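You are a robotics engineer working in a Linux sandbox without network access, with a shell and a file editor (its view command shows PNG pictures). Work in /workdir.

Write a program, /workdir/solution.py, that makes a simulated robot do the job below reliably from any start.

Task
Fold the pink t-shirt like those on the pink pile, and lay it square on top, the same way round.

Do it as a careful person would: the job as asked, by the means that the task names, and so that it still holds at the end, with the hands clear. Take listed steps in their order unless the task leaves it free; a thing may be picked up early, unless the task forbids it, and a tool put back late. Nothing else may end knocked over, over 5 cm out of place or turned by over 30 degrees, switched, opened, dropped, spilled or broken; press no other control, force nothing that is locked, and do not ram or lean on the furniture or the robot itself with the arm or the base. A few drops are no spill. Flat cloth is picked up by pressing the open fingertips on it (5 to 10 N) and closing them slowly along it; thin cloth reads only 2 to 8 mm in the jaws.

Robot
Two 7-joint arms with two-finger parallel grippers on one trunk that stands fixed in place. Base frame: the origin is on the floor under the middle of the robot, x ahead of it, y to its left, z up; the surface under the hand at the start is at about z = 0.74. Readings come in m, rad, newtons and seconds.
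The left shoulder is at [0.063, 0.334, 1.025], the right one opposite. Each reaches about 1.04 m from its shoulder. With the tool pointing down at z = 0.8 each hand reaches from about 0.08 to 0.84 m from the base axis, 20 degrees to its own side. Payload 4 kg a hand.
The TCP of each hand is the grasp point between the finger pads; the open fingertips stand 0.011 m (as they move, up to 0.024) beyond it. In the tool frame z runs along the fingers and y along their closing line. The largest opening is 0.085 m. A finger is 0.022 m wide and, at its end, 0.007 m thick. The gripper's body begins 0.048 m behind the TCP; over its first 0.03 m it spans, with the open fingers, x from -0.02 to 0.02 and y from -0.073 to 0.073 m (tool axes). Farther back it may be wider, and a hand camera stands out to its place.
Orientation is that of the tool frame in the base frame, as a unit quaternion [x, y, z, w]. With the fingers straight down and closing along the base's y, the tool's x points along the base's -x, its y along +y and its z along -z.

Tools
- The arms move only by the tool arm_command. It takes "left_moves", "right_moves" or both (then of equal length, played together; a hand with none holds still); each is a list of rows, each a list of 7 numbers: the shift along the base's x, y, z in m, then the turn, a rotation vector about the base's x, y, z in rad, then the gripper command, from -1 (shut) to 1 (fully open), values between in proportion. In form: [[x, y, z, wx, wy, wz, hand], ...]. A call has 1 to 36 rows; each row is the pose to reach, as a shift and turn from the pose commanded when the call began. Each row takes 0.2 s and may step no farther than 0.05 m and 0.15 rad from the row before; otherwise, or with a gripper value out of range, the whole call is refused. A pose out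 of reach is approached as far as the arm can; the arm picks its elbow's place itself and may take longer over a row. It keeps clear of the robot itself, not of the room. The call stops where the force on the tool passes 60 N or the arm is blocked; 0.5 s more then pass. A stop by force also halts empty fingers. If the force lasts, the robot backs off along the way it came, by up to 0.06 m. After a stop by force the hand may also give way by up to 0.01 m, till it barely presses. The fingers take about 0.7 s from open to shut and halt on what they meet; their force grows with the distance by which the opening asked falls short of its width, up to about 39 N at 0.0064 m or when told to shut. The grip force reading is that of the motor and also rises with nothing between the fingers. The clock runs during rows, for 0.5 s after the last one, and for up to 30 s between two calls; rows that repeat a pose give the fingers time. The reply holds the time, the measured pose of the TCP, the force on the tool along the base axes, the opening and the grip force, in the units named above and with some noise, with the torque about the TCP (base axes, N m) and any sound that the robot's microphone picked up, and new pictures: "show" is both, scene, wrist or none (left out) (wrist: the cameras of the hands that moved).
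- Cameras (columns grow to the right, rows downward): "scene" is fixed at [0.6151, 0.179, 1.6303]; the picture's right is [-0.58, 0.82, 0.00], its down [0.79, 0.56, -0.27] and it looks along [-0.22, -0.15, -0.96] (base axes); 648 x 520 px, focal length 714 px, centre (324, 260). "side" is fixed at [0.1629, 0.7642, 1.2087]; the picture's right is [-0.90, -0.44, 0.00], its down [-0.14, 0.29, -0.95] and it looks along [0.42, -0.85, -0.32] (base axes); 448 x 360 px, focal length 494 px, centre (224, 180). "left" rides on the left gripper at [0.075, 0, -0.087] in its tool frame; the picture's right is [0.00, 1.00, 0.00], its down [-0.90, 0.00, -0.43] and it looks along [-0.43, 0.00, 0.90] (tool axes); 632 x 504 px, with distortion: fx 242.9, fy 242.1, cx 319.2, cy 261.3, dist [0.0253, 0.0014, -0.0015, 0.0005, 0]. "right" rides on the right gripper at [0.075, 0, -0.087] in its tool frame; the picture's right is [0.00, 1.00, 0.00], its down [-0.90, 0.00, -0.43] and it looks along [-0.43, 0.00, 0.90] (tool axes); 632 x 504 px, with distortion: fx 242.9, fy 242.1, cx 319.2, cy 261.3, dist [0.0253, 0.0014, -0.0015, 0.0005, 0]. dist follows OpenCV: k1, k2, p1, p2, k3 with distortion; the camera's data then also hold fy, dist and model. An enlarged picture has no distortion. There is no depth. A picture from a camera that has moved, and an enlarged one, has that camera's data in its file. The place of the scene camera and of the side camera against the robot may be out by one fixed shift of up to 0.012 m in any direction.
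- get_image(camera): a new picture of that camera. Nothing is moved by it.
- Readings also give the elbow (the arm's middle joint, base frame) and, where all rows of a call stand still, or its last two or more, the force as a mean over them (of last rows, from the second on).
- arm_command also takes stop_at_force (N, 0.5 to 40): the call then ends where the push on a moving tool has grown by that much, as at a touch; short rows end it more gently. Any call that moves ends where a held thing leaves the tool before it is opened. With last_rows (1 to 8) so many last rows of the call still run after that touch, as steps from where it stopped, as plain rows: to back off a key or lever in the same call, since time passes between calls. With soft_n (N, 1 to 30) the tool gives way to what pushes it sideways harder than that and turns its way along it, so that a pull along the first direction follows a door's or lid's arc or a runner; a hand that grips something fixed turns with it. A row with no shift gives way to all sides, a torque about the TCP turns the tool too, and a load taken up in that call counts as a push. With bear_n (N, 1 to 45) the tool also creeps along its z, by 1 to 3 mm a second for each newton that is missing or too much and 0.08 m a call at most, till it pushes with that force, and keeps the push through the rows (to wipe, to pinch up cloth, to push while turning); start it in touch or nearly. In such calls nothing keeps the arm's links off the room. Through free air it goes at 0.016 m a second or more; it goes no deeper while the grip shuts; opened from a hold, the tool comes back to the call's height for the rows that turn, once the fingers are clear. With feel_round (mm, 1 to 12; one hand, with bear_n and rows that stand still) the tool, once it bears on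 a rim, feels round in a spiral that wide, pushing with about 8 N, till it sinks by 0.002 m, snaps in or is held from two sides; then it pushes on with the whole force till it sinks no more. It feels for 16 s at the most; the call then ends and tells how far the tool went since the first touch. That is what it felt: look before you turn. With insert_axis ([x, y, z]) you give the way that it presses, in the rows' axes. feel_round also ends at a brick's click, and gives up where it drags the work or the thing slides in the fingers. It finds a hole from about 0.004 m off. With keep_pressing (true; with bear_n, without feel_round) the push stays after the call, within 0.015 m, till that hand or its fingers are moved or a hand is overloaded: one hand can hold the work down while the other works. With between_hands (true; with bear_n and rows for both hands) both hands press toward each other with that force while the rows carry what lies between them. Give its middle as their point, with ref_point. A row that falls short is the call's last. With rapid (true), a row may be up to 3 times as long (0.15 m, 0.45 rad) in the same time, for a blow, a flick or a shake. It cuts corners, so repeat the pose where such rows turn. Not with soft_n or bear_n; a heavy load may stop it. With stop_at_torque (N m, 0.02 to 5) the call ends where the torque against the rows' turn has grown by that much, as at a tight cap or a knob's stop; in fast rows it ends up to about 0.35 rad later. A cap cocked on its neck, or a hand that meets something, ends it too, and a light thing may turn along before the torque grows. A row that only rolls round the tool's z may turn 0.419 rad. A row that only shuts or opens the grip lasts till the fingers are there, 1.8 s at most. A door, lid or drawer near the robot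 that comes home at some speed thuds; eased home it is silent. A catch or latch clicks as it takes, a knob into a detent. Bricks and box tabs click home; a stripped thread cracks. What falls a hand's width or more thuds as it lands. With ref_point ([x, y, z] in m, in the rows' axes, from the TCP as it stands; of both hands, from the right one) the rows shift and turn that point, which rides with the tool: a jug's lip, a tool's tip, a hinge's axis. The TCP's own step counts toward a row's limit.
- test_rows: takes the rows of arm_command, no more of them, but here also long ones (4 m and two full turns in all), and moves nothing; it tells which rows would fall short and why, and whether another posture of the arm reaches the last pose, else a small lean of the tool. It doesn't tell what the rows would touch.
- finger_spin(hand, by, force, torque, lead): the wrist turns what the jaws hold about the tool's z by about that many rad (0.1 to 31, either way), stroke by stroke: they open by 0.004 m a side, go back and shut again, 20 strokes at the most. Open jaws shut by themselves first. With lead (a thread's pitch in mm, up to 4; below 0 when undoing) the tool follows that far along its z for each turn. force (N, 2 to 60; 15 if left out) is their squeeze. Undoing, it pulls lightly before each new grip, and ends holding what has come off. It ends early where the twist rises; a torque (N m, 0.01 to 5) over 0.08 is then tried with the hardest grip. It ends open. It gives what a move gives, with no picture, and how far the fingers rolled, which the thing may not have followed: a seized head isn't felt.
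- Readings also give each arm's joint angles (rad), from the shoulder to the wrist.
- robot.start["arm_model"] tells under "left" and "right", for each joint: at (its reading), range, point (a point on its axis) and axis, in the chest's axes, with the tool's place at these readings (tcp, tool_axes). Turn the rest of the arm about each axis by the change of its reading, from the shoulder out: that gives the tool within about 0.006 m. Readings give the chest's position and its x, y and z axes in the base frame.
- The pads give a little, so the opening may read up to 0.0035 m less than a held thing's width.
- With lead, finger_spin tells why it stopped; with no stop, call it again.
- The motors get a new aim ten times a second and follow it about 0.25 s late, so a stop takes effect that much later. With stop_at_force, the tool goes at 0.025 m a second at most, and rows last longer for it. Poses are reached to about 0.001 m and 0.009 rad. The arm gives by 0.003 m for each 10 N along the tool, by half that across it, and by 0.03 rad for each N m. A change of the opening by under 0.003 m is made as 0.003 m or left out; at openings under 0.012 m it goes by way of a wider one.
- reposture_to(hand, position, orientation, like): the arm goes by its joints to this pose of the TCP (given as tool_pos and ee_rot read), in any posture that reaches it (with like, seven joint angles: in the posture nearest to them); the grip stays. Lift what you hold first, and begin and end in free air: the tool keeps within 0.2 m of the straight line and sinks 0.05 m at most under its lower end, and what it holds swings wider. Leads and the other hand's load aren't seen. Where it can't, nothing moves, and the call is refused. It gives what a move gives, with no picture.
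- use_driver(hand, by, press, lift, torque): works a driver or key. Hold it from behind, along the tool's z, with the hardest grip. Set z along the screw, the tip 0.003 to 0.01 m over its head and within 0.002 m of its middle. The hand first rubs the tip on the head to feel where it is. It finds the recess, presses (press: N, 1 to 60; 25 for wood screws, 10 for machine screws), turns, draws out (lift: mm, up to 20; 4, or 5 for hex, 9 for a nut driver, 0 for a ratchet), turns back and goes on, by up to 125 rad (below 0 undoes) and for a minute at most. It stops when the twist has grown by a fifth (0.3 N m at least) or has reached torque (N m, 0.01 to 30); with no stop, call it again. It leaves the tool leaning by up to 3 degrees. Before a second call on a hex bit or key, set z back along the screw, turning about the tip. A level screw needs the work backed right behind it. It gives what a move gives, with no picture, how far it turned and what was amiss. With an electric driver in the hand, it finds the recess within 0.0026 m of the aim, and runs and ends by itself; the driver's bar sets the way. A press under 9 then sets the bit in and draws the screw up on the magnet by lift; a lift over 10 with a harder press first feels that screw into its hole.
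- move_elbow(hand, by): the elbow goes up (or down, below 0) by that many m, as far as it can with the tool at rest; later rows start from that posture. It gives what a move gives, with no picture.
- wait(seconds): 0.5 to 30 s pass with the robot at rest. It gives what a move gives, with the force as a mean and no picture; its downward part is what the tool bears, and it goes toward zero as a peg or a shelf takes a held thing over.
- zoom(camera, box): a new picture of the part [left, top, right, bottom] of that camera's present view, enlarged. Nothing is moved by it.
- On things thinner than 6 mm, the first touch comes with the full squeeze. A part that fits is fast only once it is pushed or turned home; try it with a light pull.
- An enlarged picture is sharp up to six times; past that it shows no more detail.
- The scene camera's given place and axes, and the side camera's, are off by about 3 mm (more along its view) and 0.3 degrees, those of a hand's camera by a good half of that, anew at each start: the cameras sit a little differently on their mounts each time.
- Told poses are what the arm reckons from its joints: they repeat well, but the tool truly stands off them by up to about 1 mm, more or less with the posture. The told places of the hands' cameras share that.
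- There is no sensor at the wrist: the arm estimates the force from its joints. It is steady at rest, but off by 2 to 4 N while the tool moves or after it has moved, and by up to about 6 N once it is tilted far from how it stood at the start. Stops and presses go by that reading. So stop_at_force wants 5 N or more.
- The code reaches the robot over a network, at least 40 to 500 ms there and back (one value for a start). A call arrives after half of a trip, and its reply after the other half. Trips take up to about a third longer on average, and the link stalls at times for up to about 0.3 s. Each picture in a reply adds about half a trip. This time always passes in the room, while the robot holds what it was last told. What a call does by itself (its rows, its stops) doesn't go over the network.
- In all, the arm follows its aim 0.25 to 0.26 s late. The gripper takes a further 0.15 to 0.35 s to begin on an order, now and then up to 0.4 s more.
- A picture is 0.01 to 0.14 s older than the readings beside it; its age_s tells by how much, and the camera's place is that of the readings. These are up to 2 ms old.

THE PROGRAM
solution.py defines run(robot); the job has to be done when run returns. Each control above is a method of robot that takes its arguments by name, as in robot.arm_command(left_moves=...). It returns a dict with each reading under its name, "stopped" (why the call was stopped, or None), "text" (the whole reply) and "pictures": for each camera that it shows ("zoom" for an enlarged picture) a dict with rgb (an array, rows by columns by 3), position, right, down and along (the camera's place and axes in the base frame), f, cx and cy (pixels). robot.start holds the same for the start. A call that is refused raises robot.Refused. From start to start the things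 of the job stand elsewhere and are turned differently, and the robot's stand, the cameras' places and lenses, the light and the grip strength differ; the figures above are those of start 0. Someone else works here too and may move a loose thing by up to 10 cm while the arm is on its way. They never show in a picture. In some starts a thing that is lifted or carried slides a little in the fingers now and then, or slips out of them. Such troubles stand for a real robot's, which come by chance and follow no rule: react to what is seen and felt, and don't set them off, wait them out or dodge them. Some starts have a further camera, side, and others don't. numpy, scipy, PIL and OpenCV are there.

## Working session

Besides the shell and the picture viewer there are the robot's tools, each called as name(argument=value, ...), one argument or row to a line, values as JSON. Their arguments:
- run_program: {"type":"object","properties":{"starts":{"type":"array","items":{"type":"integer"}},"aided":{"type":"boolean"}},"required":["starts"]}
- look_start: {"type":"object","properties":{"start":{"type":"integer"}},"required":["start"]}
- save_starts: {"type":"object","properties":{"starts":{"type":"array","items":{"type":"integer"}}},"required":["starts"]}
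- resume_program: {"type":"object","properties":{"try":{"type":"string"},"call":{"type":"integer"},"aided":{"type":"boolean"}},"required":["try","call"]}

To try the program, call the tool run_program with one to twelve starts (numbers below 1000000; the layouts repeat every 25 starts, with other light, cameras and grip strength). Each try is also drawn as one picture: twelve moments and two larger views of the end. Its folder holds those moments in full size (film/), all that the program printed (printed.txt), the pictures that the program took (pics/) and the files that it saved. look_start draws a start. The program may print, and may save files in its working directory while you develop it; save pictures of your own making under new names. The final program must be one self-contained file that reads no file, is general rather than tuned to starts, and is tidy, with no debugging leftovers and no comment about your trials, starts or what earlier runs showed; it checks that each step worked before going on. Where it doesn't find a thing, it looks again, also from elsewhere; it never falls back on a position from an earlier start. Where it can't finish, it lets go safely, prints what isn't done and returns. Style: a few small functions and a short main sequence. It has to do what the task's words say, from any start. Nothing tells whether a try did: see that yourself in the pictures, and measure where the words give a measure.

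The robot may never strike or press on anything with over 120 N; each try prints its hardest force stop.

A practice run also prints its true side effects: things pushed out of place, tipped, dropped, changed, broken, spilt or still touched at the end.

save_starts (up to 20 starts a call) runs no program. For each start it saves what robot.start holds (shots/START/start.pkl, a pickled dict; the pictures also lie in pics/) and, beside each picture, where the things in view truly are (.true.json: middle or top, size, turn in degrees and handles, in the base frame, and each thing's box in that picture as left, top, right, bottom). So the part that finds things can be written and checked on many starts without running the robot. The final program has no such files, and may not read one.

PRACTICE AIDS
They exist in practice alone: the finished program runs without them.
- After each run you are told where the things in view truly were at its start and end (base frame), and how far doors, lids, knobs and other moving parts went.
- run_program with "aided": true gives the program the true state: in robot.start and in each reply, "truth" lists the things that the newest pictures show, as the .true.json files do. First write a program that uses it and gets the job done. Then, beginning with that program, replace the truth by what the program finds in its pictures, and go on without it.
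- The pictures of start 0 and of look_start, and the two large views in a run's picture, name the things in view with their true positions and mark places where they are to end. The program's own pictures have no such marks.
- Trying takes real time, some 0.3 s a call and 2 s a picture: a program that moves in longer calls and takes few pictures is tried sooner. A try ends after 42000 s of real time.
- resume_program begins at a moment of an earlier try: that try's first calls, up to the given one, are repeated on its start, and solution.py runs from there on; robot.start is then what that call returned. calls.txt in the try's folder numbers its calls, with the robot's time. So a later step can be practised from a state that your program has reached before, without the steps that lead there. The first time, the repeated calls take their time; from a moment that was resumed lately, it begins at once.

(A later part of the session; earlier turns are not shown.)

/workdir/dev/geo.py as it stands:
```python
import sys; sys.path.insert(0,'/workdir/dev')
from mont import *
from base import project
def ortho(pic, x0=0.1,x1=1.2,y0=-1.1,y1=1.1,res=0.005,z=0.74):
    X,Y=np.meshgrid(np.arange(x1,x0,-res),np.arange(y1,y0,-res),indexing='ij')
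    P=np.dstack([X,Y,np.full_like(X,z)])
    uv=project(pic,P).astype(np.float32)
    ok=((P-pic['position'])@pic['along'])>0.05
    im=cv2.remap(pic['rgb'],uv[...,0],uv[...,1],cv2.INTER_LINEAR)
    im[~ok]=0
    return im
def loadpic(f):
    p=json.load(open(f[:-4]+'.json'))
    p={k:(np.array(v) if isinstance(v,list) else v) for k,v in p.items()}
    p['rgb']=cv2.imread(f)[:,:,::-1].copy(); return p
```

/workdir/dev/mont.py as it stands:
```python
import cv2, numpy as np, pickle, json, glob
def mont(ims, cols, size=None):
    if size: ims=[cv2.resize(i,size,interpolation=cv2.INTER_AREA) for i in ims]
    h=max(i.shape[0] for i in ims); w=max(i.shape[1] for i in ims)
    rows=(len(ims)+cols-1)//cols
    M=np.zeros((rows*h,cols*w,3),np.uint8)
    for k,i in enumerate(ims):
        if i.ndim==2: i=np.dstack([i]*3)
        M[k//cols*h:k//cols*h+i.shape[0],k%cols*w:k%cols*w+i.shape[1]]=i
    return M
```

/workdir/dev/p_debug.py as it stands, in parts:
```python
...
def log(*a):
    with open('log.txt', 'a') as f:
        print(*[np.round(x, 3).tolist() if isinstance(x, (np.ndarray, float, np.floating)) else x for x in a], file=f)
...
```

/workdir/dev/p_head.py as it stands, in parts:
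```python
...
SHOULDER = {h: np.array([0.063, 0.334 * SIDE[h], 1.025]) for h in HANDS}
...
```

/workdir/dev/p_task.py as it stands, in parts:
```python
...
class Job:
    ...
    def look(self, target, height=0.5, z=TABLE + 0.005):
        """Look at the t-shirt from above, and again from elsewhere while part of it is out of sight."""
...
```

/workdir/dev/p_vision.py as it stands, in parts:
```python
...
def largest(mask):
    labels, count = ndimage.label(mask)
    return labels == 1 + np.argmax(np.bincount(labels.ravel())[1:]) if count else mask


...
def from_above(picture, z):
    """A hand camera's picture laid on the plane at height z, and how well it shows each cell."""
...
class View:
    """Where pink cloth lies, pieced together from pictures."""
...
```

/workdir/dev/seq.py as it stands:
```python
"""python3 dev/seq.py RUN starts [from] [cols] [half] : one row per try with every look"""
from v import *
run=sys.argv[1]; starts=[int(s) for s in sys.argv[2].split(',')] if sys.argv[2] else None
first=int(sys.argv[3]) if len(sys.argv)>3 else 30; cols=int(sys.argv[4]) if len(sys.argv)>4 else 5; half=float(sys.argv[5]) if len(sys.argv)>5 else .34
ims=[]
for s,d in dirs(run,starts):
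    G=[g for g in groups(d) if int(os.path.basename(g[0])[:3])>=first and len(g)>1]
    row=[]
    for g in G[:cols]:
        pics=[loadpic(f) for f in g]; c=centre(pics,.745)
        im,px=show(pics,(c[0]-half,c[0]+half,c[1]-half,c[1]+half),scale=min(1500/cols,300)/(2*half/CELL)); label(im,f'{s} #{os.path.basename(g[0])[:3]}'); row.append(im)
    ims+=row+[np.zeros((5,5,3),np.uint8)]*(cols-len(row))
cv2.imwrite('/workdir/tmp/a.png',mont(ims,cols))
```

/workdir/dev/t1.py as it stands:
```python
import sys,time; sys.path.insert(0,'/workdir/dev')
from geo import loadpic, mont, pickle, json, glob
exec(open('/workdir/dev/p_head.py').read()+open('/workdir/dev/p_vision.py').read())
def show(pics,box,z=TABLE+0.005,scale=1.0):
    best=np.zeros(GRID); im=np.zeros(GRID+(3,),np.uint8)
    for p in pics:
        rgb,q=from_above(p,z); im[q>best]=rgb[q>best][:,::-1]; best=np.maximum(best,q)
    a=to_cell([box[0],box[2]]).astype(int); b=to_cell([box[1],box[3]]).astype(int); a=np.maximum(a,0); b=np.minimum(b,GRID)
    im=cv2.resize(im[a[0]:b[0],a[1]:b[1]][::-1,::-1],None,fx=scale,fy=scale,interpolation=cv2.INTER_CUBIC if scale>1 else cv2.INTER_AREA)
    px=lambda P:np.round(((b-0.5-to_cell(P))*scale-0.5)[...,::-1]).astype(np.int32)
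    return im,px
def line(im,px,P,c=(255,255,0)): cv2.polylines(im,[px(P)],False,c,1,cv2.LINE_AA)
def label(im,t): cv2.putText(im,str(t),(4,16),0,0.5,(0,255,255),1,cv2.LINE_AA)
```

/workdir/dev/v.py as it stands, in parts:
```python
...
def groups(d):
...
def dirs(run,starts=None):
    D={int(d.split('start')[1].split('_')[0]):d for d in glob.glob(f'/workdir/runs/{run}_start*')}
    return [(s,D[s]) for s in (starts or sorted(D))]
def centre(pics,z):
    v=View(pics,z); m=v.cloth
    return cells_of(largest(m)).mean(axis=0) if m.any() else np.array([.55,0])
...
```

```bash
cd /workdir && python3 dev/seq.py 008 0,1,2,3,5,6 30 7 .34 2>&1 | tail -3; cp tmp/a.png tmp/b.png; python3 dev/seq.py 008 8,9,15,16,21,24 30 7 .34 | tail -3; for s in 0 1 2 3 5 6 8 9 15 16 21 24; do echo == $s; grep -h "^shoulder\|^state\|^hem\|^side" runs/008_start$s/log.txt | cut -c1-170; done
```

```text
== 0
state [0.596, -0.013, -0.923] 0.013 [0.905, 0.024] [0.693, 0.0] [0.118, 0.0] [0.0, 0.0] False
state [0.656, 0.228, 0.734] 0.009 [1.0, 1.0] [0.613, 0.987] [0.0, 0.676] [0.0, 0.244] False
shoulder hang {'u': 0.15, 'back': None, 'pitch': 0, 'pull': 0.06, 'in': 0.008} over False turn -0.728
state [0.871, 0.09, 0.007] 0.007 [1.0, 1.0] [0.48, 0.387] [1.0, 1.0] [1.0, 1.0] False
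hem [[-0.135, -0.473], [0.157, -0.481]]
state [0.802, 0.091, -0.006] 0.008 [1.0, 1.0] [0.587, 0.4] [1.0, 1.0] [1.0, 1.0] False
side 1 [[0.234, -0.099], [0.224, -0.124], [0.125, -0.482], [0.174, -0.46]]
side -1 [[-0.255, -0.138], [-0.233, -0.163], [-0.125, -0.49], [-0.143, -0.468]]
== 1
state [0.363, -0.16, -1.416] 0.013 [0.881, 0.024] [0.707, 0.0] [0.132, 0.0] [0.0, 0.0] False
state [0.643, 0.198, 0.768] 0.009 [1.0, 1.0] [0.6, 0.987] [0.0, 0.603] [0.0, 0.317] False
shoulder hang {'u': 0.15, 'back': 0, 'pitch': 1.1, 'pull': 0.06, 'in': 0.008} over False turn -0.78
state [0.815, -0.009, 0.004] 0.008 [1.0, 0.833] [0.227, 0.147] [1.0, 1.0] [1.0, 1.0] False
hem [[-0.135, -0.445], [0.159, -0.451]]
state [0.75, 0.006, 0.034] 0.006 [1.0, 1.0] [0.213, 0.973] [1.0, 1.0] [1.0, 1.0] False
side 1 [[0.261, -0.129], [0.249, -0.154], [0.125, -0.483], [0.174, -0.461]]
== 2
state [0.548, -0.157, -1.08] 0.013 [0.881, 0.048] [0.68, 0.0] [0.118, 0.0] [0.0, 0.0] False
state [0.653, 0.199, 0.697] 0.009 [1.0, 1.0] [0.467, 1.0] [0.0, 0.941] [0.0, 0.22] False
shoulder hang {'u': 0.17, 'back': None, 'pitch': 0.6, 'pull': 0.16, 'in': 0.008} over False turn -0.724
state [0.954, 0.027, -0.01] 0.008 [1.0, 1.0] [0.52, 0.493] [1.0, 0.338] [1.0, 1.0] False
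hem [[-0.139, -0.477], [0.169, -0.483]]
state [0.794, 0.034, 0.02] 0.007 [1.0, 1.0] [0.6, 0.987] [1.0, 1.0] [1.0, 1.0] False
side 1 [[0.261, -0.131], [0.248, -0.156], [0.125, -0.479], [0.179, -0.457]]
side -1 [[-0.237, -0.171], [-0.221, -0.196], [-0.125, -0.48], [-0.155, -0.458]]
== 3
state [0.323, -0.296, -1.052] 0.013 [0.952, 0.0] [0.667, 0.0] [0.118, 0.0] [0.0, 0.0] False
state [0.627, 0.181, 0.682] 0.009 [1.0, 1.0] [0.533, 1.0] [0.0, 0.912] [0.0, 0.0] False
shoulder hang {'u': 0.17, 'back': 0.06, 'pitch': 0, 'pull': 0.11, 'in': 0.008} over False turn -0.333
state [0.86, 0.038, 0.275] 0.009 [0.0, 0.0] [0.227, 0.24] [1.0, 1.0] [1.0, 1.0] False
hem [[-0.163, -0.38], [0.142, -0.403]]
state [0.755, 0.009, 0.293] 0.009 [0.0, 0.262] [0.133, 0.773] [1.0, 1.0] [1.0, 1.0] False
== 5
state [0.245, -0.081, -3.13] 0.013 [0.0, 0.0] [0.0, 0.0] [0.0, 0.721] [0.0, 0.878] False
state [0.634, 0.299, 0.766] 0.009 [1.0, 1.0] [0.427, 1.0] [0.0, 0.691] [0.0, 0.0] False
shoulder hang {'u': 0.17, 'back': 0, 'pitch': 0.9, 'pull': 0.08, 'in': 0.008} over False turn -0.768
state [0.912, 0.117, -0.103] 0.007 [0.833, 0.429] [0.733, 0.107] [1.0, 1.0] [1.0, 1.0] False
hem [[-0.151, -0.431], [0.145, -0.467]]
state [0.827, 0.105, -0.131] 0.007 [0.929, 0.286] [0.933, 0.12] [1.0, 1.0] [1.0, 1.0] False
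shoulder hang {'u': 0.19, 'back': None, 'pitch': 0, 'pull': 0.2, 'in': 0.008} over False turn 0.155
state [1.015, 0.177, 0.02] 0.008 [0.214, 0.0] [0.507, 0.253] [1.0, 1.0] [1.0, 1.0] False
hem [[-0.157, -0.465], [0.147, -0.461]]
state [0.816, 0.196, 0.063] 0.005 [1.0, 1.0] [0.547, 0.973] [0.985, 1.0] [1.0, 1.0] False
side 1 [[0.252, -0.126], [0.245, -0.151], [0.125, -0.473], [0.176, -0.451]]
side -1 [[-0.246, -0.138], [-0.225, -0.163], [-0.125, -0.462], [-0.127, -0.44]]
== 6
state [0.445, -0.149, -0.933] 0.013 [0.929, 0.0] [0.707, 0.0] [0.132, 0.0] [0.0, 0.0] False
state [0.643, 0.197, 0.789] 0.008 [1.0, 1.0] [0.6, 0.987] [0.0, 0.603] [0.0, 0.366] False
shoulder hang {'u': 0.19, 'back': None, 'pitch': 0, 'pull': 0.2, 'in': 0.008} over False turn -0.789
state [0.906, 0.0, 0.02] 0.007 [1.0, 1.0] [0.373, 0.96] [1.0, 1.0] [1.0, 1.0] False
hem [[-0.141, -0.461], [0.153, -0.477]]
state [0.703, -0.018, -0.025] 0.006 [1.0, 1.0] [0.933, 0.96] [1.0, 0.941] [1.0, 1.0] False
side 1 [[0.26, -0.133], [0.237, -0.158], [0.125, -0.477], [0.18, -0.455]]
side -1 [[-0.269, -0.124], [-0.25, -0.149], [-0.125, -0.475], [-0.167, -0.453]]
== 8
state [0.469, -0.12, -1.631] 0.013 [0.905, 0.0] [0.667, 0.0] [0.118, 0.0] [0.0, 0.0] False
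state [0.69, 0.181, 0.678] 0.008 [1.0, 1.0] [0.533, 1.0] [0.0, 0.882] [0.0, 0.0] False
shoulder hang {'u': 0.19, 'back': 0.07, 'pitch': 0, 'pull': 0.13, 'in': 0.008} over False turn -0.685
state [1.062, 0.027, -0.035] 0.009 [0.0, 0.0] [0.4, 0.453] [1.0, 1.0] [1.0, 1.0] False
hem [[-0.149, -0.379], [0.145, -0.397]]
state [0.927, 0.007, -0.094] 0.009 [0.0, 0.0] [0.48, 0.173] [1.0, 0.985] [1.0, 1.0] False
== 9
state [0.355, -0.059, -1.683] 0.013 [0.952, 0.0] [0.693, 0.0] [0.118, 0.0] [0.0, 0.0] False
state [0.648, 0.211, 0.72] 0.009 [1.0, 1.0] [0.613, 1.0] [0.0, 0.471] [0.0, 0.195] False
shoulder hang {'u': 0.19, 'back': 0, 'pitch': 0.6, 'pull': 0.12, 'in': 0.008} over False turn -0.717
state [0.943, 0.014, -0.049] 0.008 [0.619, 0.286] [0.853, 0.053] [1.0, 0.868] [1.0, 0.659] False
hem [[-0.137, -0.441], [0.137, -0.423]]
state [0.827, 0.029, -0.012] 0.008 [1.0, 0.381] [0.973, 0.347] [1.0, 0.926] [1.0, 0.854] False
shoulder hang {'u': 0.19, 'back': None, 'pitch': 0, 'pull': 0.2, 'in': 0.008} over False turn 0.077
state [1.014, 0.039, 0.04] 0.008 [1.0, 1.0] [0.84, 0.507] [1.0, 1.0] [1.0, 1.0] False
hem [[-0.119, -0.461], [0.171, -0.461]]
state [0.804, 0.036, 0.023] 0.008 [1.0, 1.0] [0.933, 0.467] [1.0, 0.529] [1.0, 1.0] False
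== 15
state [0.409, -0.099, -1.546] 0.013 [0.905, 0.0] [0.68, 0.0] [0.118, 0.0] [0.0, 0.0] False
state [0.647, 0.224, 0.689] 0.008 [1.0, 1.0] [0.573, 1.0] [0.0, 0.926] [0.0, 0.0] False
shoulder hang {'u': 0.21, 'back': None, 'pitch': 0, 'pull': 0.22, 'in': 0.008} over False turn -0.693
state [1.025, -0.004, -0.06] 0.008 [0.619, 0.643] [0.827, 0.427] [1.0, 1.0] [1.0, 1.0] False
hem [[-0.155, -0.463], [0.149, -0.481]]
state [0.805, 0.016, -0.019] 0.006 [1.0, 1.0] [0.933, 0.987] [0.971, 1.0] [0.976, 1.0] False
side 1 [[0.263, -0.13], [0.248, -0.155], [0.125, -0.477], [0.175, -0.455]]
side -1 [[-0.259, -0.127], [-0.243, -0.152], [-0.125, -0.462], [-0.145, -0.44]]
== 16
state [0.484, -0.117, -0.854] 0.013 [0.905, 0.0] [0.707, 0.0] [0.132, 0.0] [0.0, 0.0] False
state [0.642, 0.194, 0.707] 0.008 [1.0, 1.0] [0.627, 1.0] [0.0, 0.779] [0.0, 0.244] False
shoulder hang {'u': 0.19, 'back': 0.05, 'pitch': 0.6, 'pull': 0.1, 'in': 0.008} over False turn -0.881
state [0.888, 0.015, -0.186] 0.009 [0.0, 0.0] [0.2, 0.653] [1.0, 1.0] [1.0, 1.0] False
hem [[-0.155, -0.404], [0.148, -0.413]]
state [0.791, 0.035, -0.168] 0.006 [1.0, 1.0] [0.8, 0.96] [1.0, 1.0] [1.0, 1.0] False
side 1 [[0.264, -0.115], [0.254, -0.14], [0.125, -0.476], [0.172, -0.454]]
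side -1 [[-0.265, -0.111], [-0.25, -0.136], [-0.125, -0.474], [-0.176, -0.452]]
== 21
state [0.081, -0.584, -2.99] 0.013 [0.0, 0.0] [0.0, 0.0] [0.0, 0.735] [0.0, 0.951] False
state [0.225, -0.058, 3.035] 0.01 [0.0, 0.0] [0.293, 0.36] [0.956, 1.0] [1.0, 1.0] False
state [0.559, -0.253, -0.814] 0.012 [0.0, 0.0] [0.653, 0.2] [0.926, 0.0] [0.0, 0.0] False
state [0.616, 0.15, 0.704] 0.009 [1.0, 1.0] [0.147, 1.0] [0.0, 1.0] [0.0, 0.39] True
shoulder hang {'u': 0.13, 'back': None, 'pitch': 1.2, 'pull': 0.06, 'in': 0.008} over True turn 0.552
state [0.583, 0.09, 1.177] 0.01 [0.81, 0.524] [0.093, 0.0] [0.897, 0.632] [0.732, 0.78] False
hem [[-0.087, -0.469], [0.112, -0.459]]
== 24
state [0.484, -0.091, -1.658] 0.013 [0.952, 0.0] [0.68, 0.0] [0.118, 0.0] [0.0, 0.0] False
state [0.69, 0.198, 0.733] 0.01 [1.0, 1.0] [0.427, 1.0] [0.0, 0.824] [0.0, 0.171] False
shoulder hang {'u': 0.18, 'back': None, 'pitch': 0, 'pull': 0.16, 'in': 0.008} over False turn -0.758
state [1.014, 0.016, -0.076] 0.007 [1.0, 1.0] [0.773, 0.387] [1.0, 1.0] [1.0, 1.0] False
hem [[-0.163, -0.463], [0.145, -0.489]]
state [0.854, 0.012, -0.095] 0.007 [1.0, 1.0] [0.96, 0.413] [1.0, 0.574] [1.0, 1.0] False
shoulder hang {'u': 0.19, 'back': 0, 'pitch': 0.6, 'pull': 0.12, 'in': 0.008} over False turn 0.093
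state [0.993, 0.045, 0.034] 0.007 [1.0, 1.0] [0.813, 0.4] [1.0, 1.0] [1.0, 1.0] False
hem [[-0.139, -0.461], [0.165, -0.451]]
state [0.867, 0.054, 0.061] 0.008 [1.0, 1.0] [0.813, 0.693] [0.985, 1.0] [1.0, 1.0] False
side 1 [[0.238, -0.106], [0.237, -0.131], [0.125, -0.474], [0.175, -0.452]]
side -1 [[-0.243, -0.146], [-0.224, -0.171], [-0.125, -0.479], [-0.143, -0.457]]
```

View /workdir/tmp/b.png

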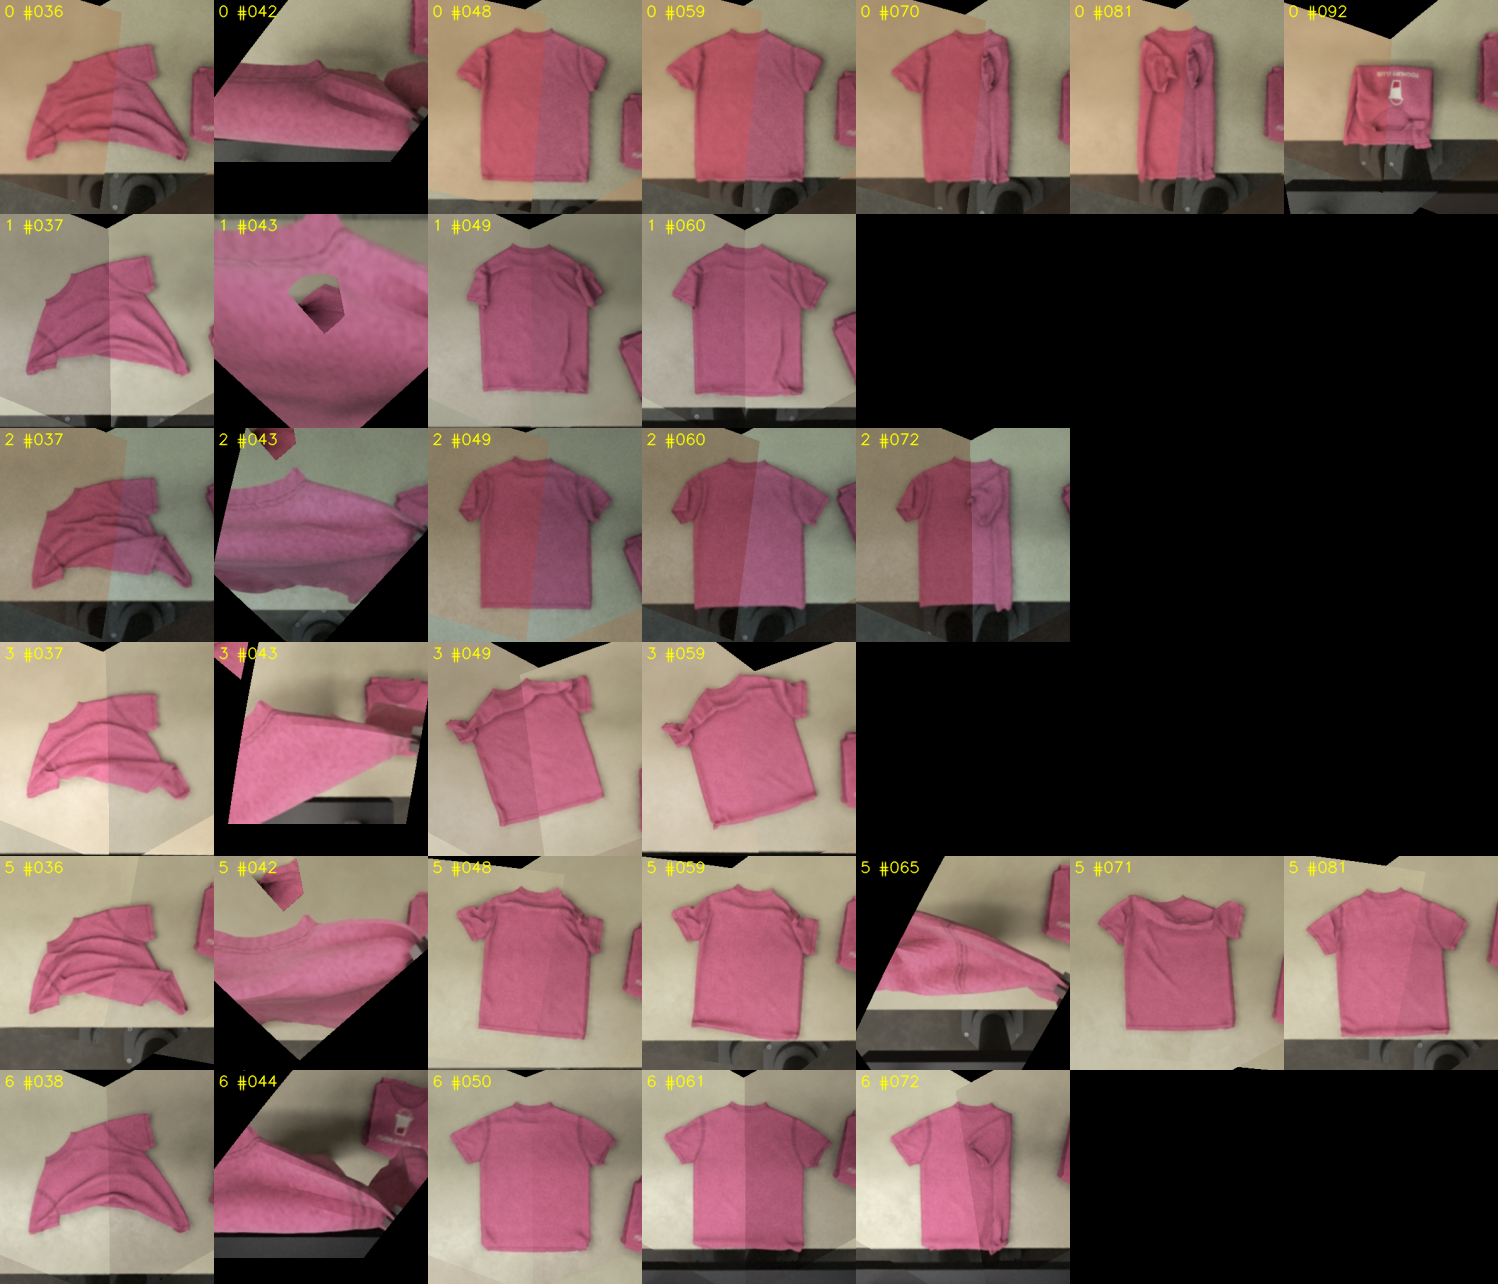

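View /workdir/tmp/a.png

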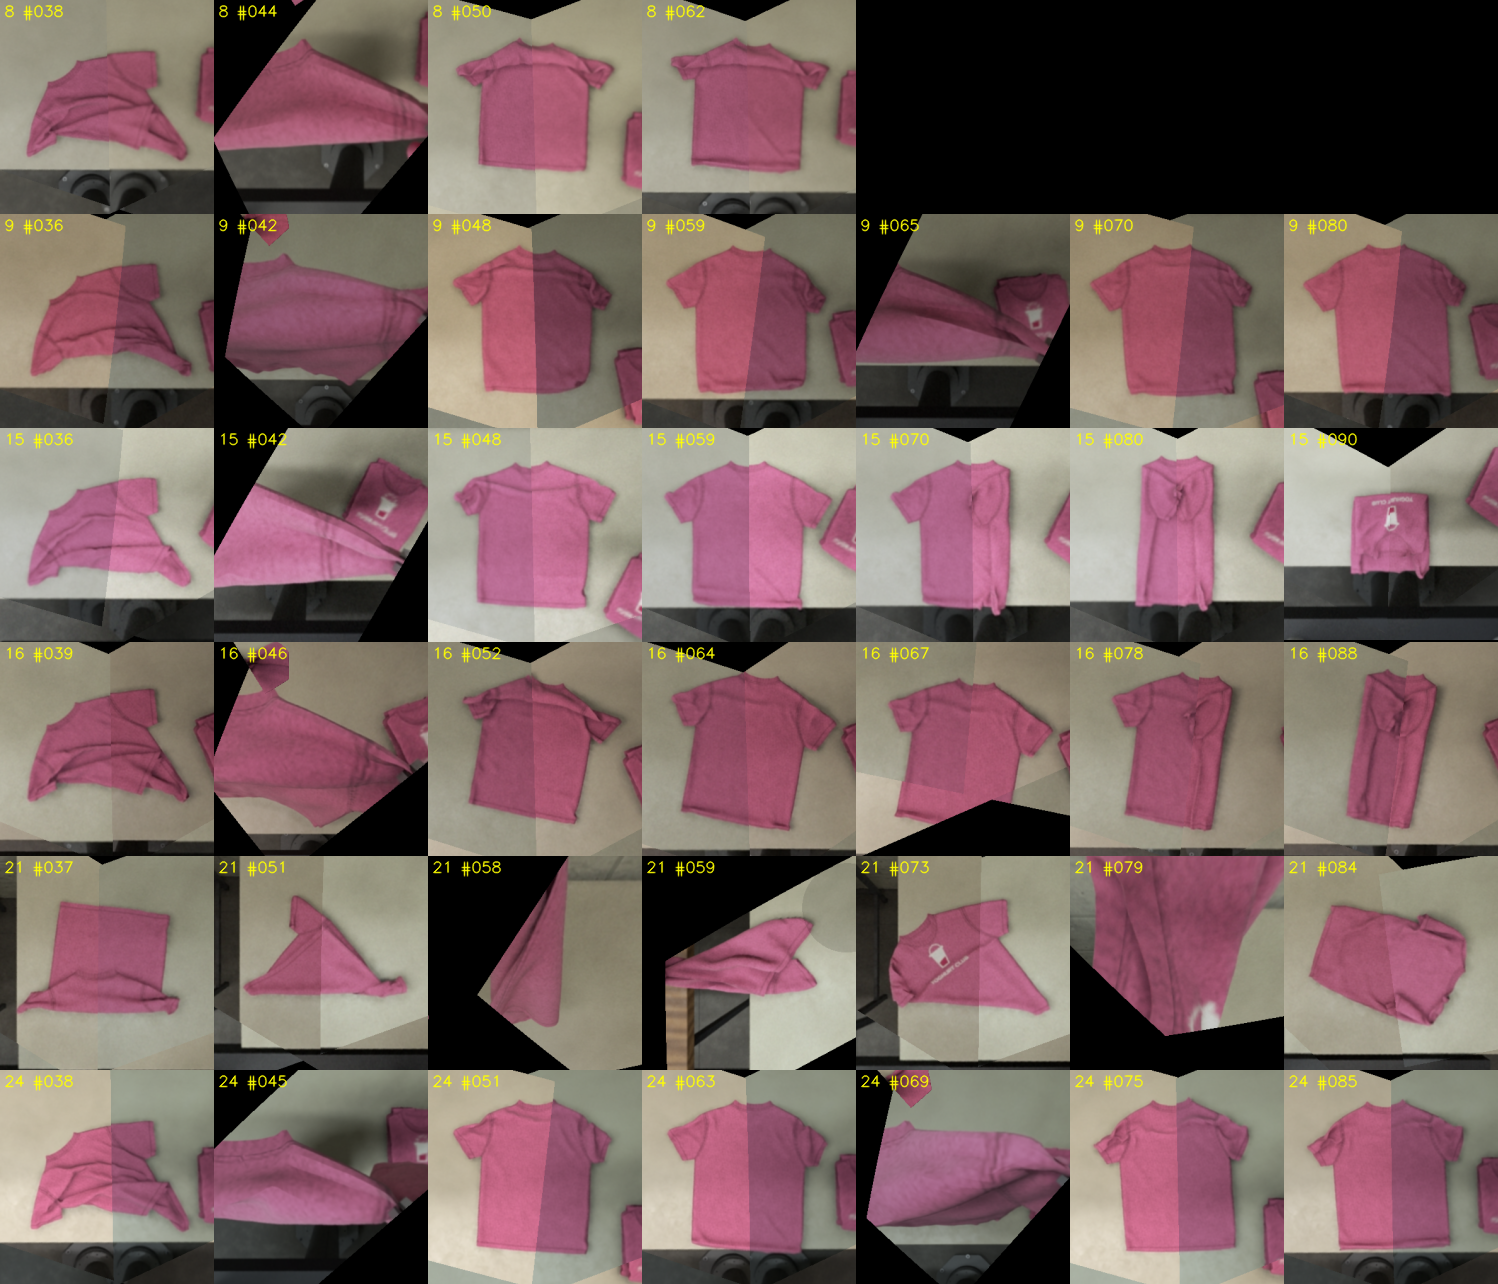

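```bash
cd /workdir
for s in 1 2 6 16; do echo == $s; grep -v truth runs/008_start$s/log.txt | tail -4 | cut -c1-330; done; cat dev/v.py | head -50
```

```text
== 1
fold costs [0.716, 0.181] [0.295, -0.182, 0.74, 0.034, -0.0, -0.0, 0.04] [0.605, -0.247, 0.74, 0.034, -0.0, -0.0, 0.04] [0.292, -0.083, 0.758, 0.034, 0.02, -0.6, 0.0] [0.596, 0.003, 0.758, 0.034, 0.189, -0.493, 0.0]
#50 t=101.9 real=1511 rows=6 rapid | l:[0.3255, -0.0931, 0.9512] F[1.5, 0.9, -0.4] w0.0473 e[0.04, -0.08, 1.11] q7 -3.056 | r:[0.5723, -0.2308, 0.9118] F[0.3, 1.0, -0.2] w0.0479 e[0.29, -0.25, 1.37] q7 0.099  NOTE left hand out of reach, approached as far as the arm can: row 5 (row 5: joint 6, 7 at its end (1 is at the shoulder)
#51 t=103.2 real=1513 rows=6 | l:[0.3253, -0.0948, 0.9471] F[2.4, 0.7, -1.9] w0.0405 e[0.04, -0.08, 1.11] q7 -3.068 | r:[0.578, -0.2344, 0.8875] F[0.3, 0.6, -0.2] w0.0399 e[0.3, -0.25, 1.36] q7 0.101  NOTE left hand out of reach, approached as far as the arm can: row 1 (row 1: joint 6, 7 at its end (1 is at the shoulder); short 
#52 t=105.0 real=1516 rows=3 bear_n | l:[0.3256, -0.0949, 0.9371] F[1.8, -0.2, -0.3] w0.0 e[0.04, -0.08, 1.1] q7 -3.056 | r:[0.5779, -0.2343, 0.8795] F[0.3, 2.1, 1.0] w0.0 e[0.31, -0.25, 1.36] q7 0.105 
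== 2
fold costs [0.867, 3.807] [0.756, 0.106, 0.743, 1.551, -0.006, -0.3, 0.04] [0.747, -0.043, 0.743, 1.551, 0.006, 0.3, 0.04] [0.386, 0.124, 0.77, 1.551, 0.3, -0.006, 0.0] [0.388, -0.046, 0.77, 1.551, 0.3, 0.194, 0.0]
#68 t=145.2 real=2099 rows=9 rapid | l:[0.7548, 0.1134, 0.8469] F[0.5, 1.5, -1.0] w0.04 e[0.45, 0.27, 1.17] q7 -1.714 | r:[0.7462, -0.0494, 0.8427] F[0.2, 0.9, -0.9] w0.04 e[0.46, -0.27, 1.15] q7 1.157 
#69 t=147.2 real=2113 rows=3 | l:[0.7549, 0.1132, 0.7717] F[0.4, 1.0, 0.7] w0.04 e[0.46, 0.27, 1.14] q7 -1.67 | r:[0.7467, -0.0501, 0.769] F[1.1, 0.6, 1.6] w0.04 e[0.47, -0.28, 1.12] q7 1.168 
#70 t=149.5 real=2144 rows=3 bear_n | l:[0.7555, 0.1106, 0.7687] F[-0.3, 2.2, 6.0] w0.0032 e[0.46, 0.27, 1.14] q7 -1.67 | r:[0.7472, -0.0483, 0.7685] F[-0.2, 0.6, 6.4] w0.0 e[0.47, -0.28, 1.12] q7 1.164 
== 6
fold costs [0.507, 5.329] [0.673, 0.076, 0.74, 1.56, -0.0, -0.0, 0.04] [0.669, -0.094, 0.74, -1.581, 0.0, 0.0, 0.04] [0.285, 0.08, 0.77, 1.56, 0.534, 0.069, 0.0] [0.285, -0.09, 0.77, -1.581, 0.398, -0.028, 0.0]
#68 t=148.5 real=1855 rows=10 rapid | l:[0.4997, 0.1126, 1.0863] F[0.3, 0.2, 0.3] w0.0628 e[0.23, 0.01, 1.24] q7 -3.06 | r:[0.5352, -0.1211, 1.0535] F[0.1, 1.4, -2.1] w0.0632 e[0.27, -0.31, 1.39] q7 -1.14  NOTE left hand out of reach, approached as far as the arm can: row 5 (row 5: joint 6, 7 at its end (1 is at the shoulder); s
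#69 t=150.1 real=1858 rows=11 | l:[0.5005, 0.1122, 1.0835] F[-0.2, 0.6, 1.7] w0.0396 e[0.23, 0.01, 1.24] q7 -3.065 | r:[0.5485, -0.1186, 1.0277] F[0.4, 0.3, -0.1] w0.04 e[0.28, -0.3, 1.38] q7 -1.23  NOTE left hand out of reach, approached as far as the arm can: row 1 (row 1: joint 6, 7 at its end (1 is at the shoulder); short by
#70 t=152.1 real=1863 rows=3 bear_n | l:[0.5008, 0.1122, 1.0793] F[-1.0, -1.0, 1.7] w0.0 e[0.23, 0.01, 1.24] q7 -3.061 | r:[0.5486, -0.1183, 1.0205] F[1.0, 1.2, -1.8] w0.0 e[0.28, -0.3, 1.38] q7 -1.232 
== 16
fold costs [1.369, 4.676] [0.78, 0.1, 0.744, 1.731, 0.064, -0.395, 0.04] [0.752, -0.047, 0.743, 1.431, 0.042, 0.297, 0.04] [0.382, 0.166, 0.77, 1.731, 0.329, 0.056, 0.0] [0.363, -0.003, 0.77, 1.431, 0.661, 0.19, 0.0]
#71 t=166.2 real=2133 rows=10 rapid | l:[0.7785, 0.1099, 0.8459] F[0.9, 0.9, -1.3] w0.04 e[0.46, 0.3, 1.17] q7 -1.885 | r:[0.7507, -0.0536, 0.8448] F[-0.5, -0.9, -0.4] w0.04 e[0.46, -0.29, 1.16] q7 1.019 
#72 t=168.1 real=2140 rows=3 | l:[0.7786, 0.1103, 0.7728] F[1.0, 0.0, -0.3] w0.04 e[0.46, 0.31, 1.14] q7 -1.838 | r:[0.7509, -0.0539, 0.7726] F[-0.4, -1.2, -1.9] w0.04 e[0.47, -0.29, 1.13] q7 1.023 
#73 t=171.1 real=2174 rows=3 bear_n | l:[0.7798, 0.1067, 0.7685] F[0.3, 1.6, 6.4] w0.0 e[0.47, 0.3, 1.13] q7 -1.84 | r:[0.7527, -0.0506, 0.7679] F[-3.2, -1.5, 6.3] w0.0 e[0.47, -0.29, 1.12] q7 1.025 
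"""python3 dev/v.py RUN K[,K..] [starts] : ortho montage of the K-th group of pictures of each try"""
from t1 import *
import re,os
def groups(d):
    G=[]; last=None
    for f in sorted(glob.glob(d+'/pics/*_left.png')+glob.glob(d+'/pics/*_right.png')):
        n=int(os.path.basename(f)[:3])
        if n==0: continue
        if last is not None and n==last+1: G[-1].append(f)
        else: G.append([f])
        last=n
    return G
def dirs(run,starts=None):
    D={int(d.split('start')[1].split('_')[0]):d for d in glob.glob(f'/workdir/runs/{run}_start*')}
    return [(s,D[s]) for s in (starts or sorted(D))]
def centre(pics,z):
    v=View(pics,z); m=v.cloth
    return cells_of(largest(m)).mean(axis=0) if m.any() else np.array([.55,0])
if __name__=='__main__':
    run=sys.argv[1]; ks=[int(k) for k in sys.argv[2].split(',')]; starts=[int(s) for s in sys.argv[3].split(',')] if len(sys.argv)>3 and sys.argv[3] else None
    half=float(sys.argv[4]) if len(sys.argv)>4 else 0.36; cols=int(sys.argv[5]) if len(sys.argv)>5 else 4
    ims=[]
    for s,d in dirs(run,starts):
        G=groups(d)
        for k in ks:
            if k>=len(G): continue
            pics=[loadpic(f) for f in G[k]]; c=centre(pics,.745)
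            im,px=show(pics,(c[0]-half,c[0]+half,c[1]-half,c[1]+half),scale=(1440/cols)/(2*half/CELL)); label(im,f'{s}/{k} #{os.path.basename(G[k][0])[:3]}'); ims.append(im)
    cv2.imwrite('/workdir/tmp/a.png',mont(ims,cols))
```

```bash
cd /workdir && cat > dev/last.py <<'E'
"""python3 dev/last.py RUN starts [n] [half] [z]: the last n two-camera looks of each try, larger"""
from v import *
run=sys.argv[1]; starts=[int(s) for s in sys.argv[2].split(',')] if sys.argv[2] else None
n=int(sys.argv[3]) if len(sys.argv)>3 else 1; half=float(sys.argv[4]) if len(sys.argv)>4 else .2; z=float(sys.argv[5]) if len(sys.argv)>5 else .75
import geo
ims=[]
for s,d in dirs(run,starts):
    for g in groups(d)[-n:]:
        pics=[loadpic(f) for f in g if 'scene' not in f and 'side' not in f]; c=centre(pics,z)
        p=min(pics,key=lambda p:np.linalg.norm(p['position'][:2]-c))
        im=geo.ortho(p,c[0]-half,c[0]+half,c[1]-half,c[1]+half,2*half/370,z)[:,:,::-1].copy(); label(im,f'{s} #{os.path.basename(g[0])[:3]}'); ims.append(im[:370,:370])
cv2.imwrite('/workdir/tmp/a.png',mont(ims,4))
E
python3 dev/last.py 008 0,5,15,24 2 .27
```

```text
(no output)
```

View /workdir/tmp/a.png

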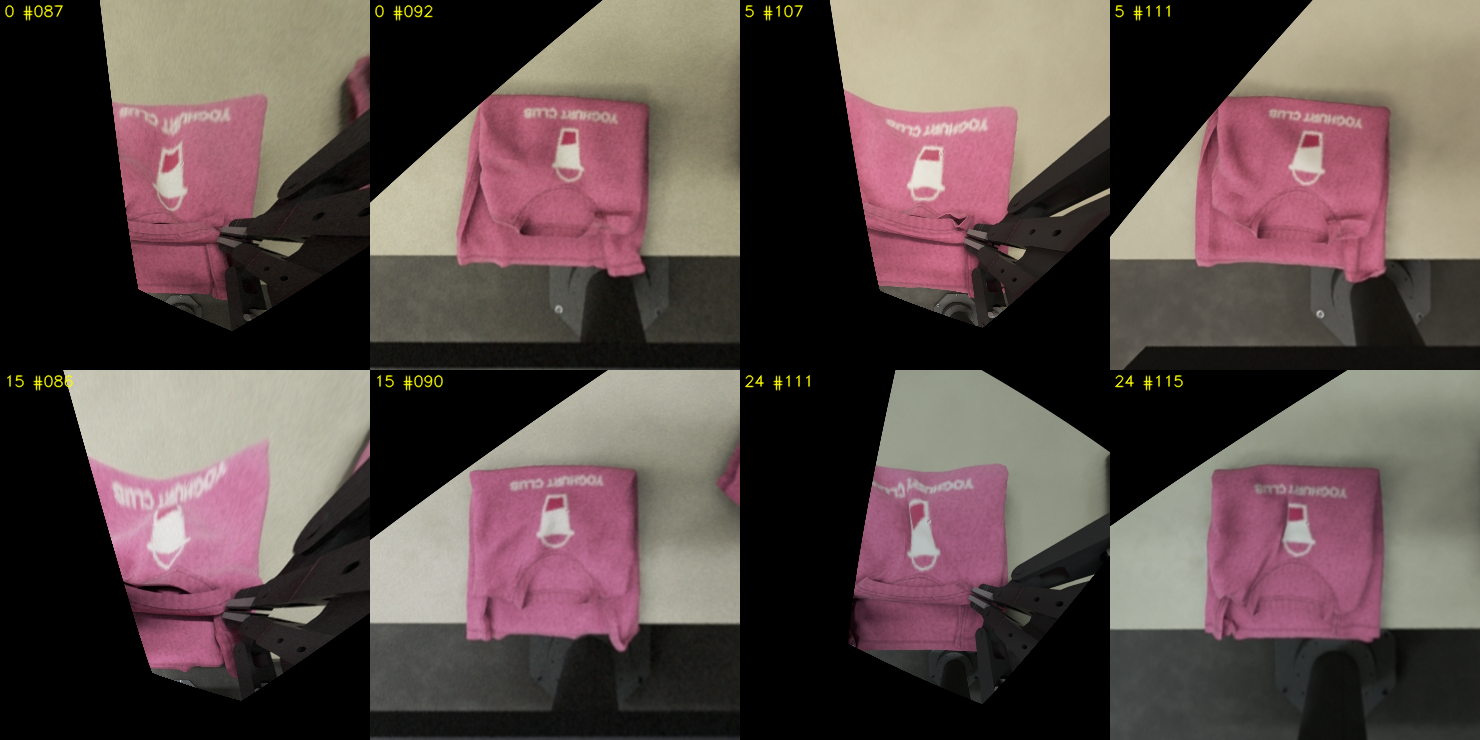

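```bash
cd /workdir && python3 - <<'E'
import re,ast,numpy as np,sys
S={'l':np.array([.063,.334,1.025]),'r':np.array([.063,-.334,1.025])}
for s in (1,6,0,24):
    print('start',s)
    for h in 'lr':
        out=[]
        for l in open(f'runs/008_start{s}/log.txt'):
            m=re.search(r'^#(\d+).*\| '+h+r':(\[.*?\]) F.*? e(\[.*?\]) q7 (\S+)',l)
            if m:
                p,e=np.array(ast.literal_eval(m[2])),np.array(ast.literal_eval(m[3]))
                w=p+[0,0,.3]-S[h]; w/=np.linalg.norm(w); d=e-S[h]; d-=w*(d@w); up=np.array([0,0,1])-w*w[2]; up/=np.linalg.norm(up)
                out.append(f"{m[1]}:{np.degrees(np.arctan2(d@np.cross(up,w),d@up)):.0f}")
        print('  ',h,' '.join(out[::2]))
E
python3 - <<'E'
import pickle,numpy as np
for k in range(0,27):
    s=pickle.load(open(f'/workdir/shots/{k}/start.pkl','rb'))
    if k<8: print(k,s['left_joint angles'],s['right_joint angles'])
for h in ('left','right'):
    m=s['arm_model'][h]; print(h, m if not isinstance(m,dict) else {k:v for k,v in m.items()})
E
cat > dev/look.py <<'E'
"""python3 dev/look.py half z cols RUN:start:pic ... : single-camera top views of chosen looks"""
from v import *
import geo
half,z,cols=float(sys.argv[1]),float(sys.argv[2]),int(sys.argv[3]); n=min(1500//cols,500); ims=[]
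for a in sys.argv[4:]:
    run,s,k=a.split(':'); d=dirs(run,[int(s)])[0][1]; G=groups(d)
    g=G[int(k)] if int(k)<0 else [g for g in G if int(os.path.basename(g[-1])[:3])>=int(k)][0]
    pics=[loadpic(f) for f in g]; c=centre(pics[-1:] if len(a.split(':')[2])==2 and a.split(':')[2][0]=='0' else pics,z)
    v=View(pics,z); m=largest(v.cloth)
    p=max(pics,key=lambda p:from_above(p,z)[1][m].mean())
    im=geo.ortho(p,c[0]-half,c[0]+half,c[1]-half,c[1]+half,2*half/n,z)[:n,:n,::-1].copy(); label(im,f'{run} {s} #{os.path.basename(g[0])[:3]}'); ims.append(im)
cv2.imwrite('/workdir/tmp/a.png',mont(ims,cols))
E
ls runs/008_start24/pics/*.png | xargs -n1 basename | tr '\n' ' '; python3 dev/look.py .29 .75 4 008:0:81 008:15:80 008:16:88 008:24:105 008:5:101 008:6:72 008:2:72 008:24:08
```

```text
start 1
   l 1:-2 7:7 14:27 16:24 18:26 24:28 26:18 28:18 32:21 34:12 36:-30 38:-33 42:-18 44:-15 46:-18 50:-105 52:-105
   r 1:2 7:-1 13:-1 20:-18 22:-20 24:-16 26:-11 28:-17 32:-66 34:63 36:21 38:7 42:-1 44:-1 46:0 50:9 52:8
start 6
   l 1:-4 7:16 14:32 16:31 18:40 24:40 26:31 28:31 32:32 34:39 36:70 38:34 42:47 44:39 46:40 50:35 52:35 54:12 56:-26 60:-32 62:-42 64:-47 68:-91 70:-90
   r 1:2 7:-12 13:-4 20:-24 22:-22 24:-21 26:-12 28:-22 32:-68 34:-19 36:-53 38:-23 42:-29 44:-17 46:-20 50:-24 52:-24 54:31 56:-12 60:-19 62:-21 64:-21 68:-17 70:-15
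start 0
   l 1:4 7:-24 14:-23 16:-22 18:-25 24:-27 26:-16 28:-25 32:-27 34:-3 36:-30 38:-23 42:-6 44:-5 46:-4 50:-16 52:-13 54:52 56:10 60:12 62:-49 64:-43 68:19 70:16 72:-2 74:0
   r 1:-1 7:12 13:14 20:17 22:17 24:-6 26:8 28:7 32:-46 34:3 36:-11 38:9 42:1 44:0 46:0 50:15 52:19 54:49 56:10 60:17 62:-48 64:-38 68:-60 70:-64 72:42 74:-38
start 24
   l 1:-4 7:18 14:45 16:43 18:45 24:42 26:37 28:37 32:38 34:49 36:60 38:35 42:49 44:42 46:42 50:64 52:65 54:33 56:30 60:31 62:31 64:25 66:18 70:22 72:31 74:30 78:32 80:32 82:5 84:23 88:79 90:-15 92:-6
   r 1:4 7:-28 13:-16 20:-43 22:-42 24:-47 26:-26 28:-35 32:-86 34:-39 36:-82 38:-31 42:-49 44:-43 46:-43 50:-53 52:-55 54:-37 56:-33 60:-38 62:-38 64:-34 66:-25 70:-32 72:-20 74:-20 78:-23 80:-22 82:-29 84:-18 88:-82 90:-5 92:-2
0 [0.586, 0.436, 1.133, 1.466, -0.394, 1.487, -2.601] [0.757, 0.304, -0.012, 1.37, 0.003, 1.468, 2.374]
1 [-0.267, 0.546, -0.887, 1.473, 0.429, 1.323, 2.487] [-0.089, 0.534, -0.717, 1.351, 0.349, 1.384, 2.519]
2 [-0.353, 0.504, -0.915, 1.508, 0.405, 1.328, 2.543] [-0.606, 0.604, -1.326, 1.501, 0.586, 1.489, 2.417]
3 [0.171, 0.599, -0.529, 1.183, 0.29, 1.431, 2.482] [0.145, 0.606, 0.864, 1.323, -0.454, 1.414, -2.443]
4 [0.848, 0.417, -0.017, 1.244, 0.007, 1.482, 2.276] [-0.08, 0.529, 0.675, 1.36, -0.326, 1.367, -2.388]
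5 [-0.389, 0.412, -0.869, 1.436, 0.312, 1.436, 2.663] [-0.323, 0.513, -0.932, 1.44, 0.412, 1.393, 2.524]
6 [-0.548, 0.585, -1.265, 1.463, 0.555, 1.496, 2.433] [-0.222, 0.555, -0.859, 1.449, 0.424, 1.33, 2.478]
7 [-0.038, 0.188, 0.36, 1.48, -0.066, 1.484, -2.744] [0.627, 0.304, -0.15, 1.552, 0.047, 1.288, 2.358]
left {'at': [-0.17907, 0.50457, -0.73705, 1.45857, 0.34366, 1.30882, 2.55673], 'range': [[-3.05433, 3.05433], [-2.19911, 2.19911], [-3.05433, 3.05433], [0.03491, 2.53073], [-3.05433, 3.05433], [-2.04204, 2.04204], [-3.05433, 3.05433]], 'point': [[0.06, 0.33, -0.1284], [0.059, 0.3353, 0.0], [0.158, 0.3597, 0.1842], [0.2552, 0.3725, 0.3704], [0.4203, 0.2561, 0.3188], [0.5056, 0.1995, 0.2915], [0.5058, 0.1993, 0.124]], 'axis': [[0.0, 0.0, -1.0], [-0.1781, 0.984, 0.0], [0.4757, 0.0861, 0.8754], [0.4471, 0.8334, -0.3249], [0.806, -0.5329, -0.2576], [0.5517, 0.8341, 0.0008], [0.0017, -0.0002, -1.0]], 'slides': [False, False, False, False, False, False, False], 'tcp': [0.506, 0.1993, -0.018], 'tool_axes': [[-1.0, -0.0004, -0.0017], [-0.0004, 1.0, -0.0002], [0.0017, -0.0002, -1.0]]}
right {'at': [-0.08203, 0.31189, -0.71506, 1.4556, 0.20385, 1.45037, 2.51031], 'range': [[-3.05433, 3.05433], [-2.19911, 2.19911], [-3.05433, 3.05433], [0.03491, 2.53073], [-3.05433, 3.05433], [-2.04204, 2.04204], [-3.05433, 3.05433]], 'point': [[0.06, -0.33, -0.1284], [0.0596, -0.3354, 0.0], [0.1234, -0.347, 0.2002], [0.1842, -0.3472, 0.4017], [0.3473, -0.2196, 0.3778], [0.432, -0.1572, 0.365], [0.4318, -0.1571, 0.1976]], 'axis': [[0.0, 0.0, 1.0], [0.082, 0.9966, 0.0], [-0.3059, 0.0252, -0.9517], [-0.56, 0.8037, 0.2012], [-0.8, -0.5877, 0.1208], [-0.592, 0.8059, 0.0002], [0.0007, 0.0002, 1.0]], 'slides': [False, False, False, False, False, False, False], 'tcp': [0.4317, -0.1571, 0.0555], 'tool_axes':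 [[-1.0, -0.0023, 0.0007], [-0.0023, 1.0, -0.0002], [-0.0007, -0.0002, -1.0]]}
000_left.png 000_right.png 000_scene.png 000_side.png 002_left.png 003_right.png 006_left.png 007_right.png 009_left.png 011_right.png 014_left.png 015_right.png 025_right.png 038_left.png 039_right.png 045_left.png 045_right.png 045_scene.png 046_left.png 046_right.png 046_scene.png 051_left.png 052_right.png 058_left.png 058_right.png 058_scene.png 063_left.png 064_right.png 069_left.png 069_right.png 069_scene.png 070_left.png 070_right.png 070_scene.png 075_left.png 076_right.png 081_left.png 081_right.png 081_scene.png 085_left.png 086_right.png 091_left.png 091_right.png 091_scene.png 095_left.png 096_right.png 101_left.png 101_right.png 101_scene.png 105_left.png 106_right.png 111_left.png 111_right.png 111_scene.png 115_left.png 116_right.png 
```

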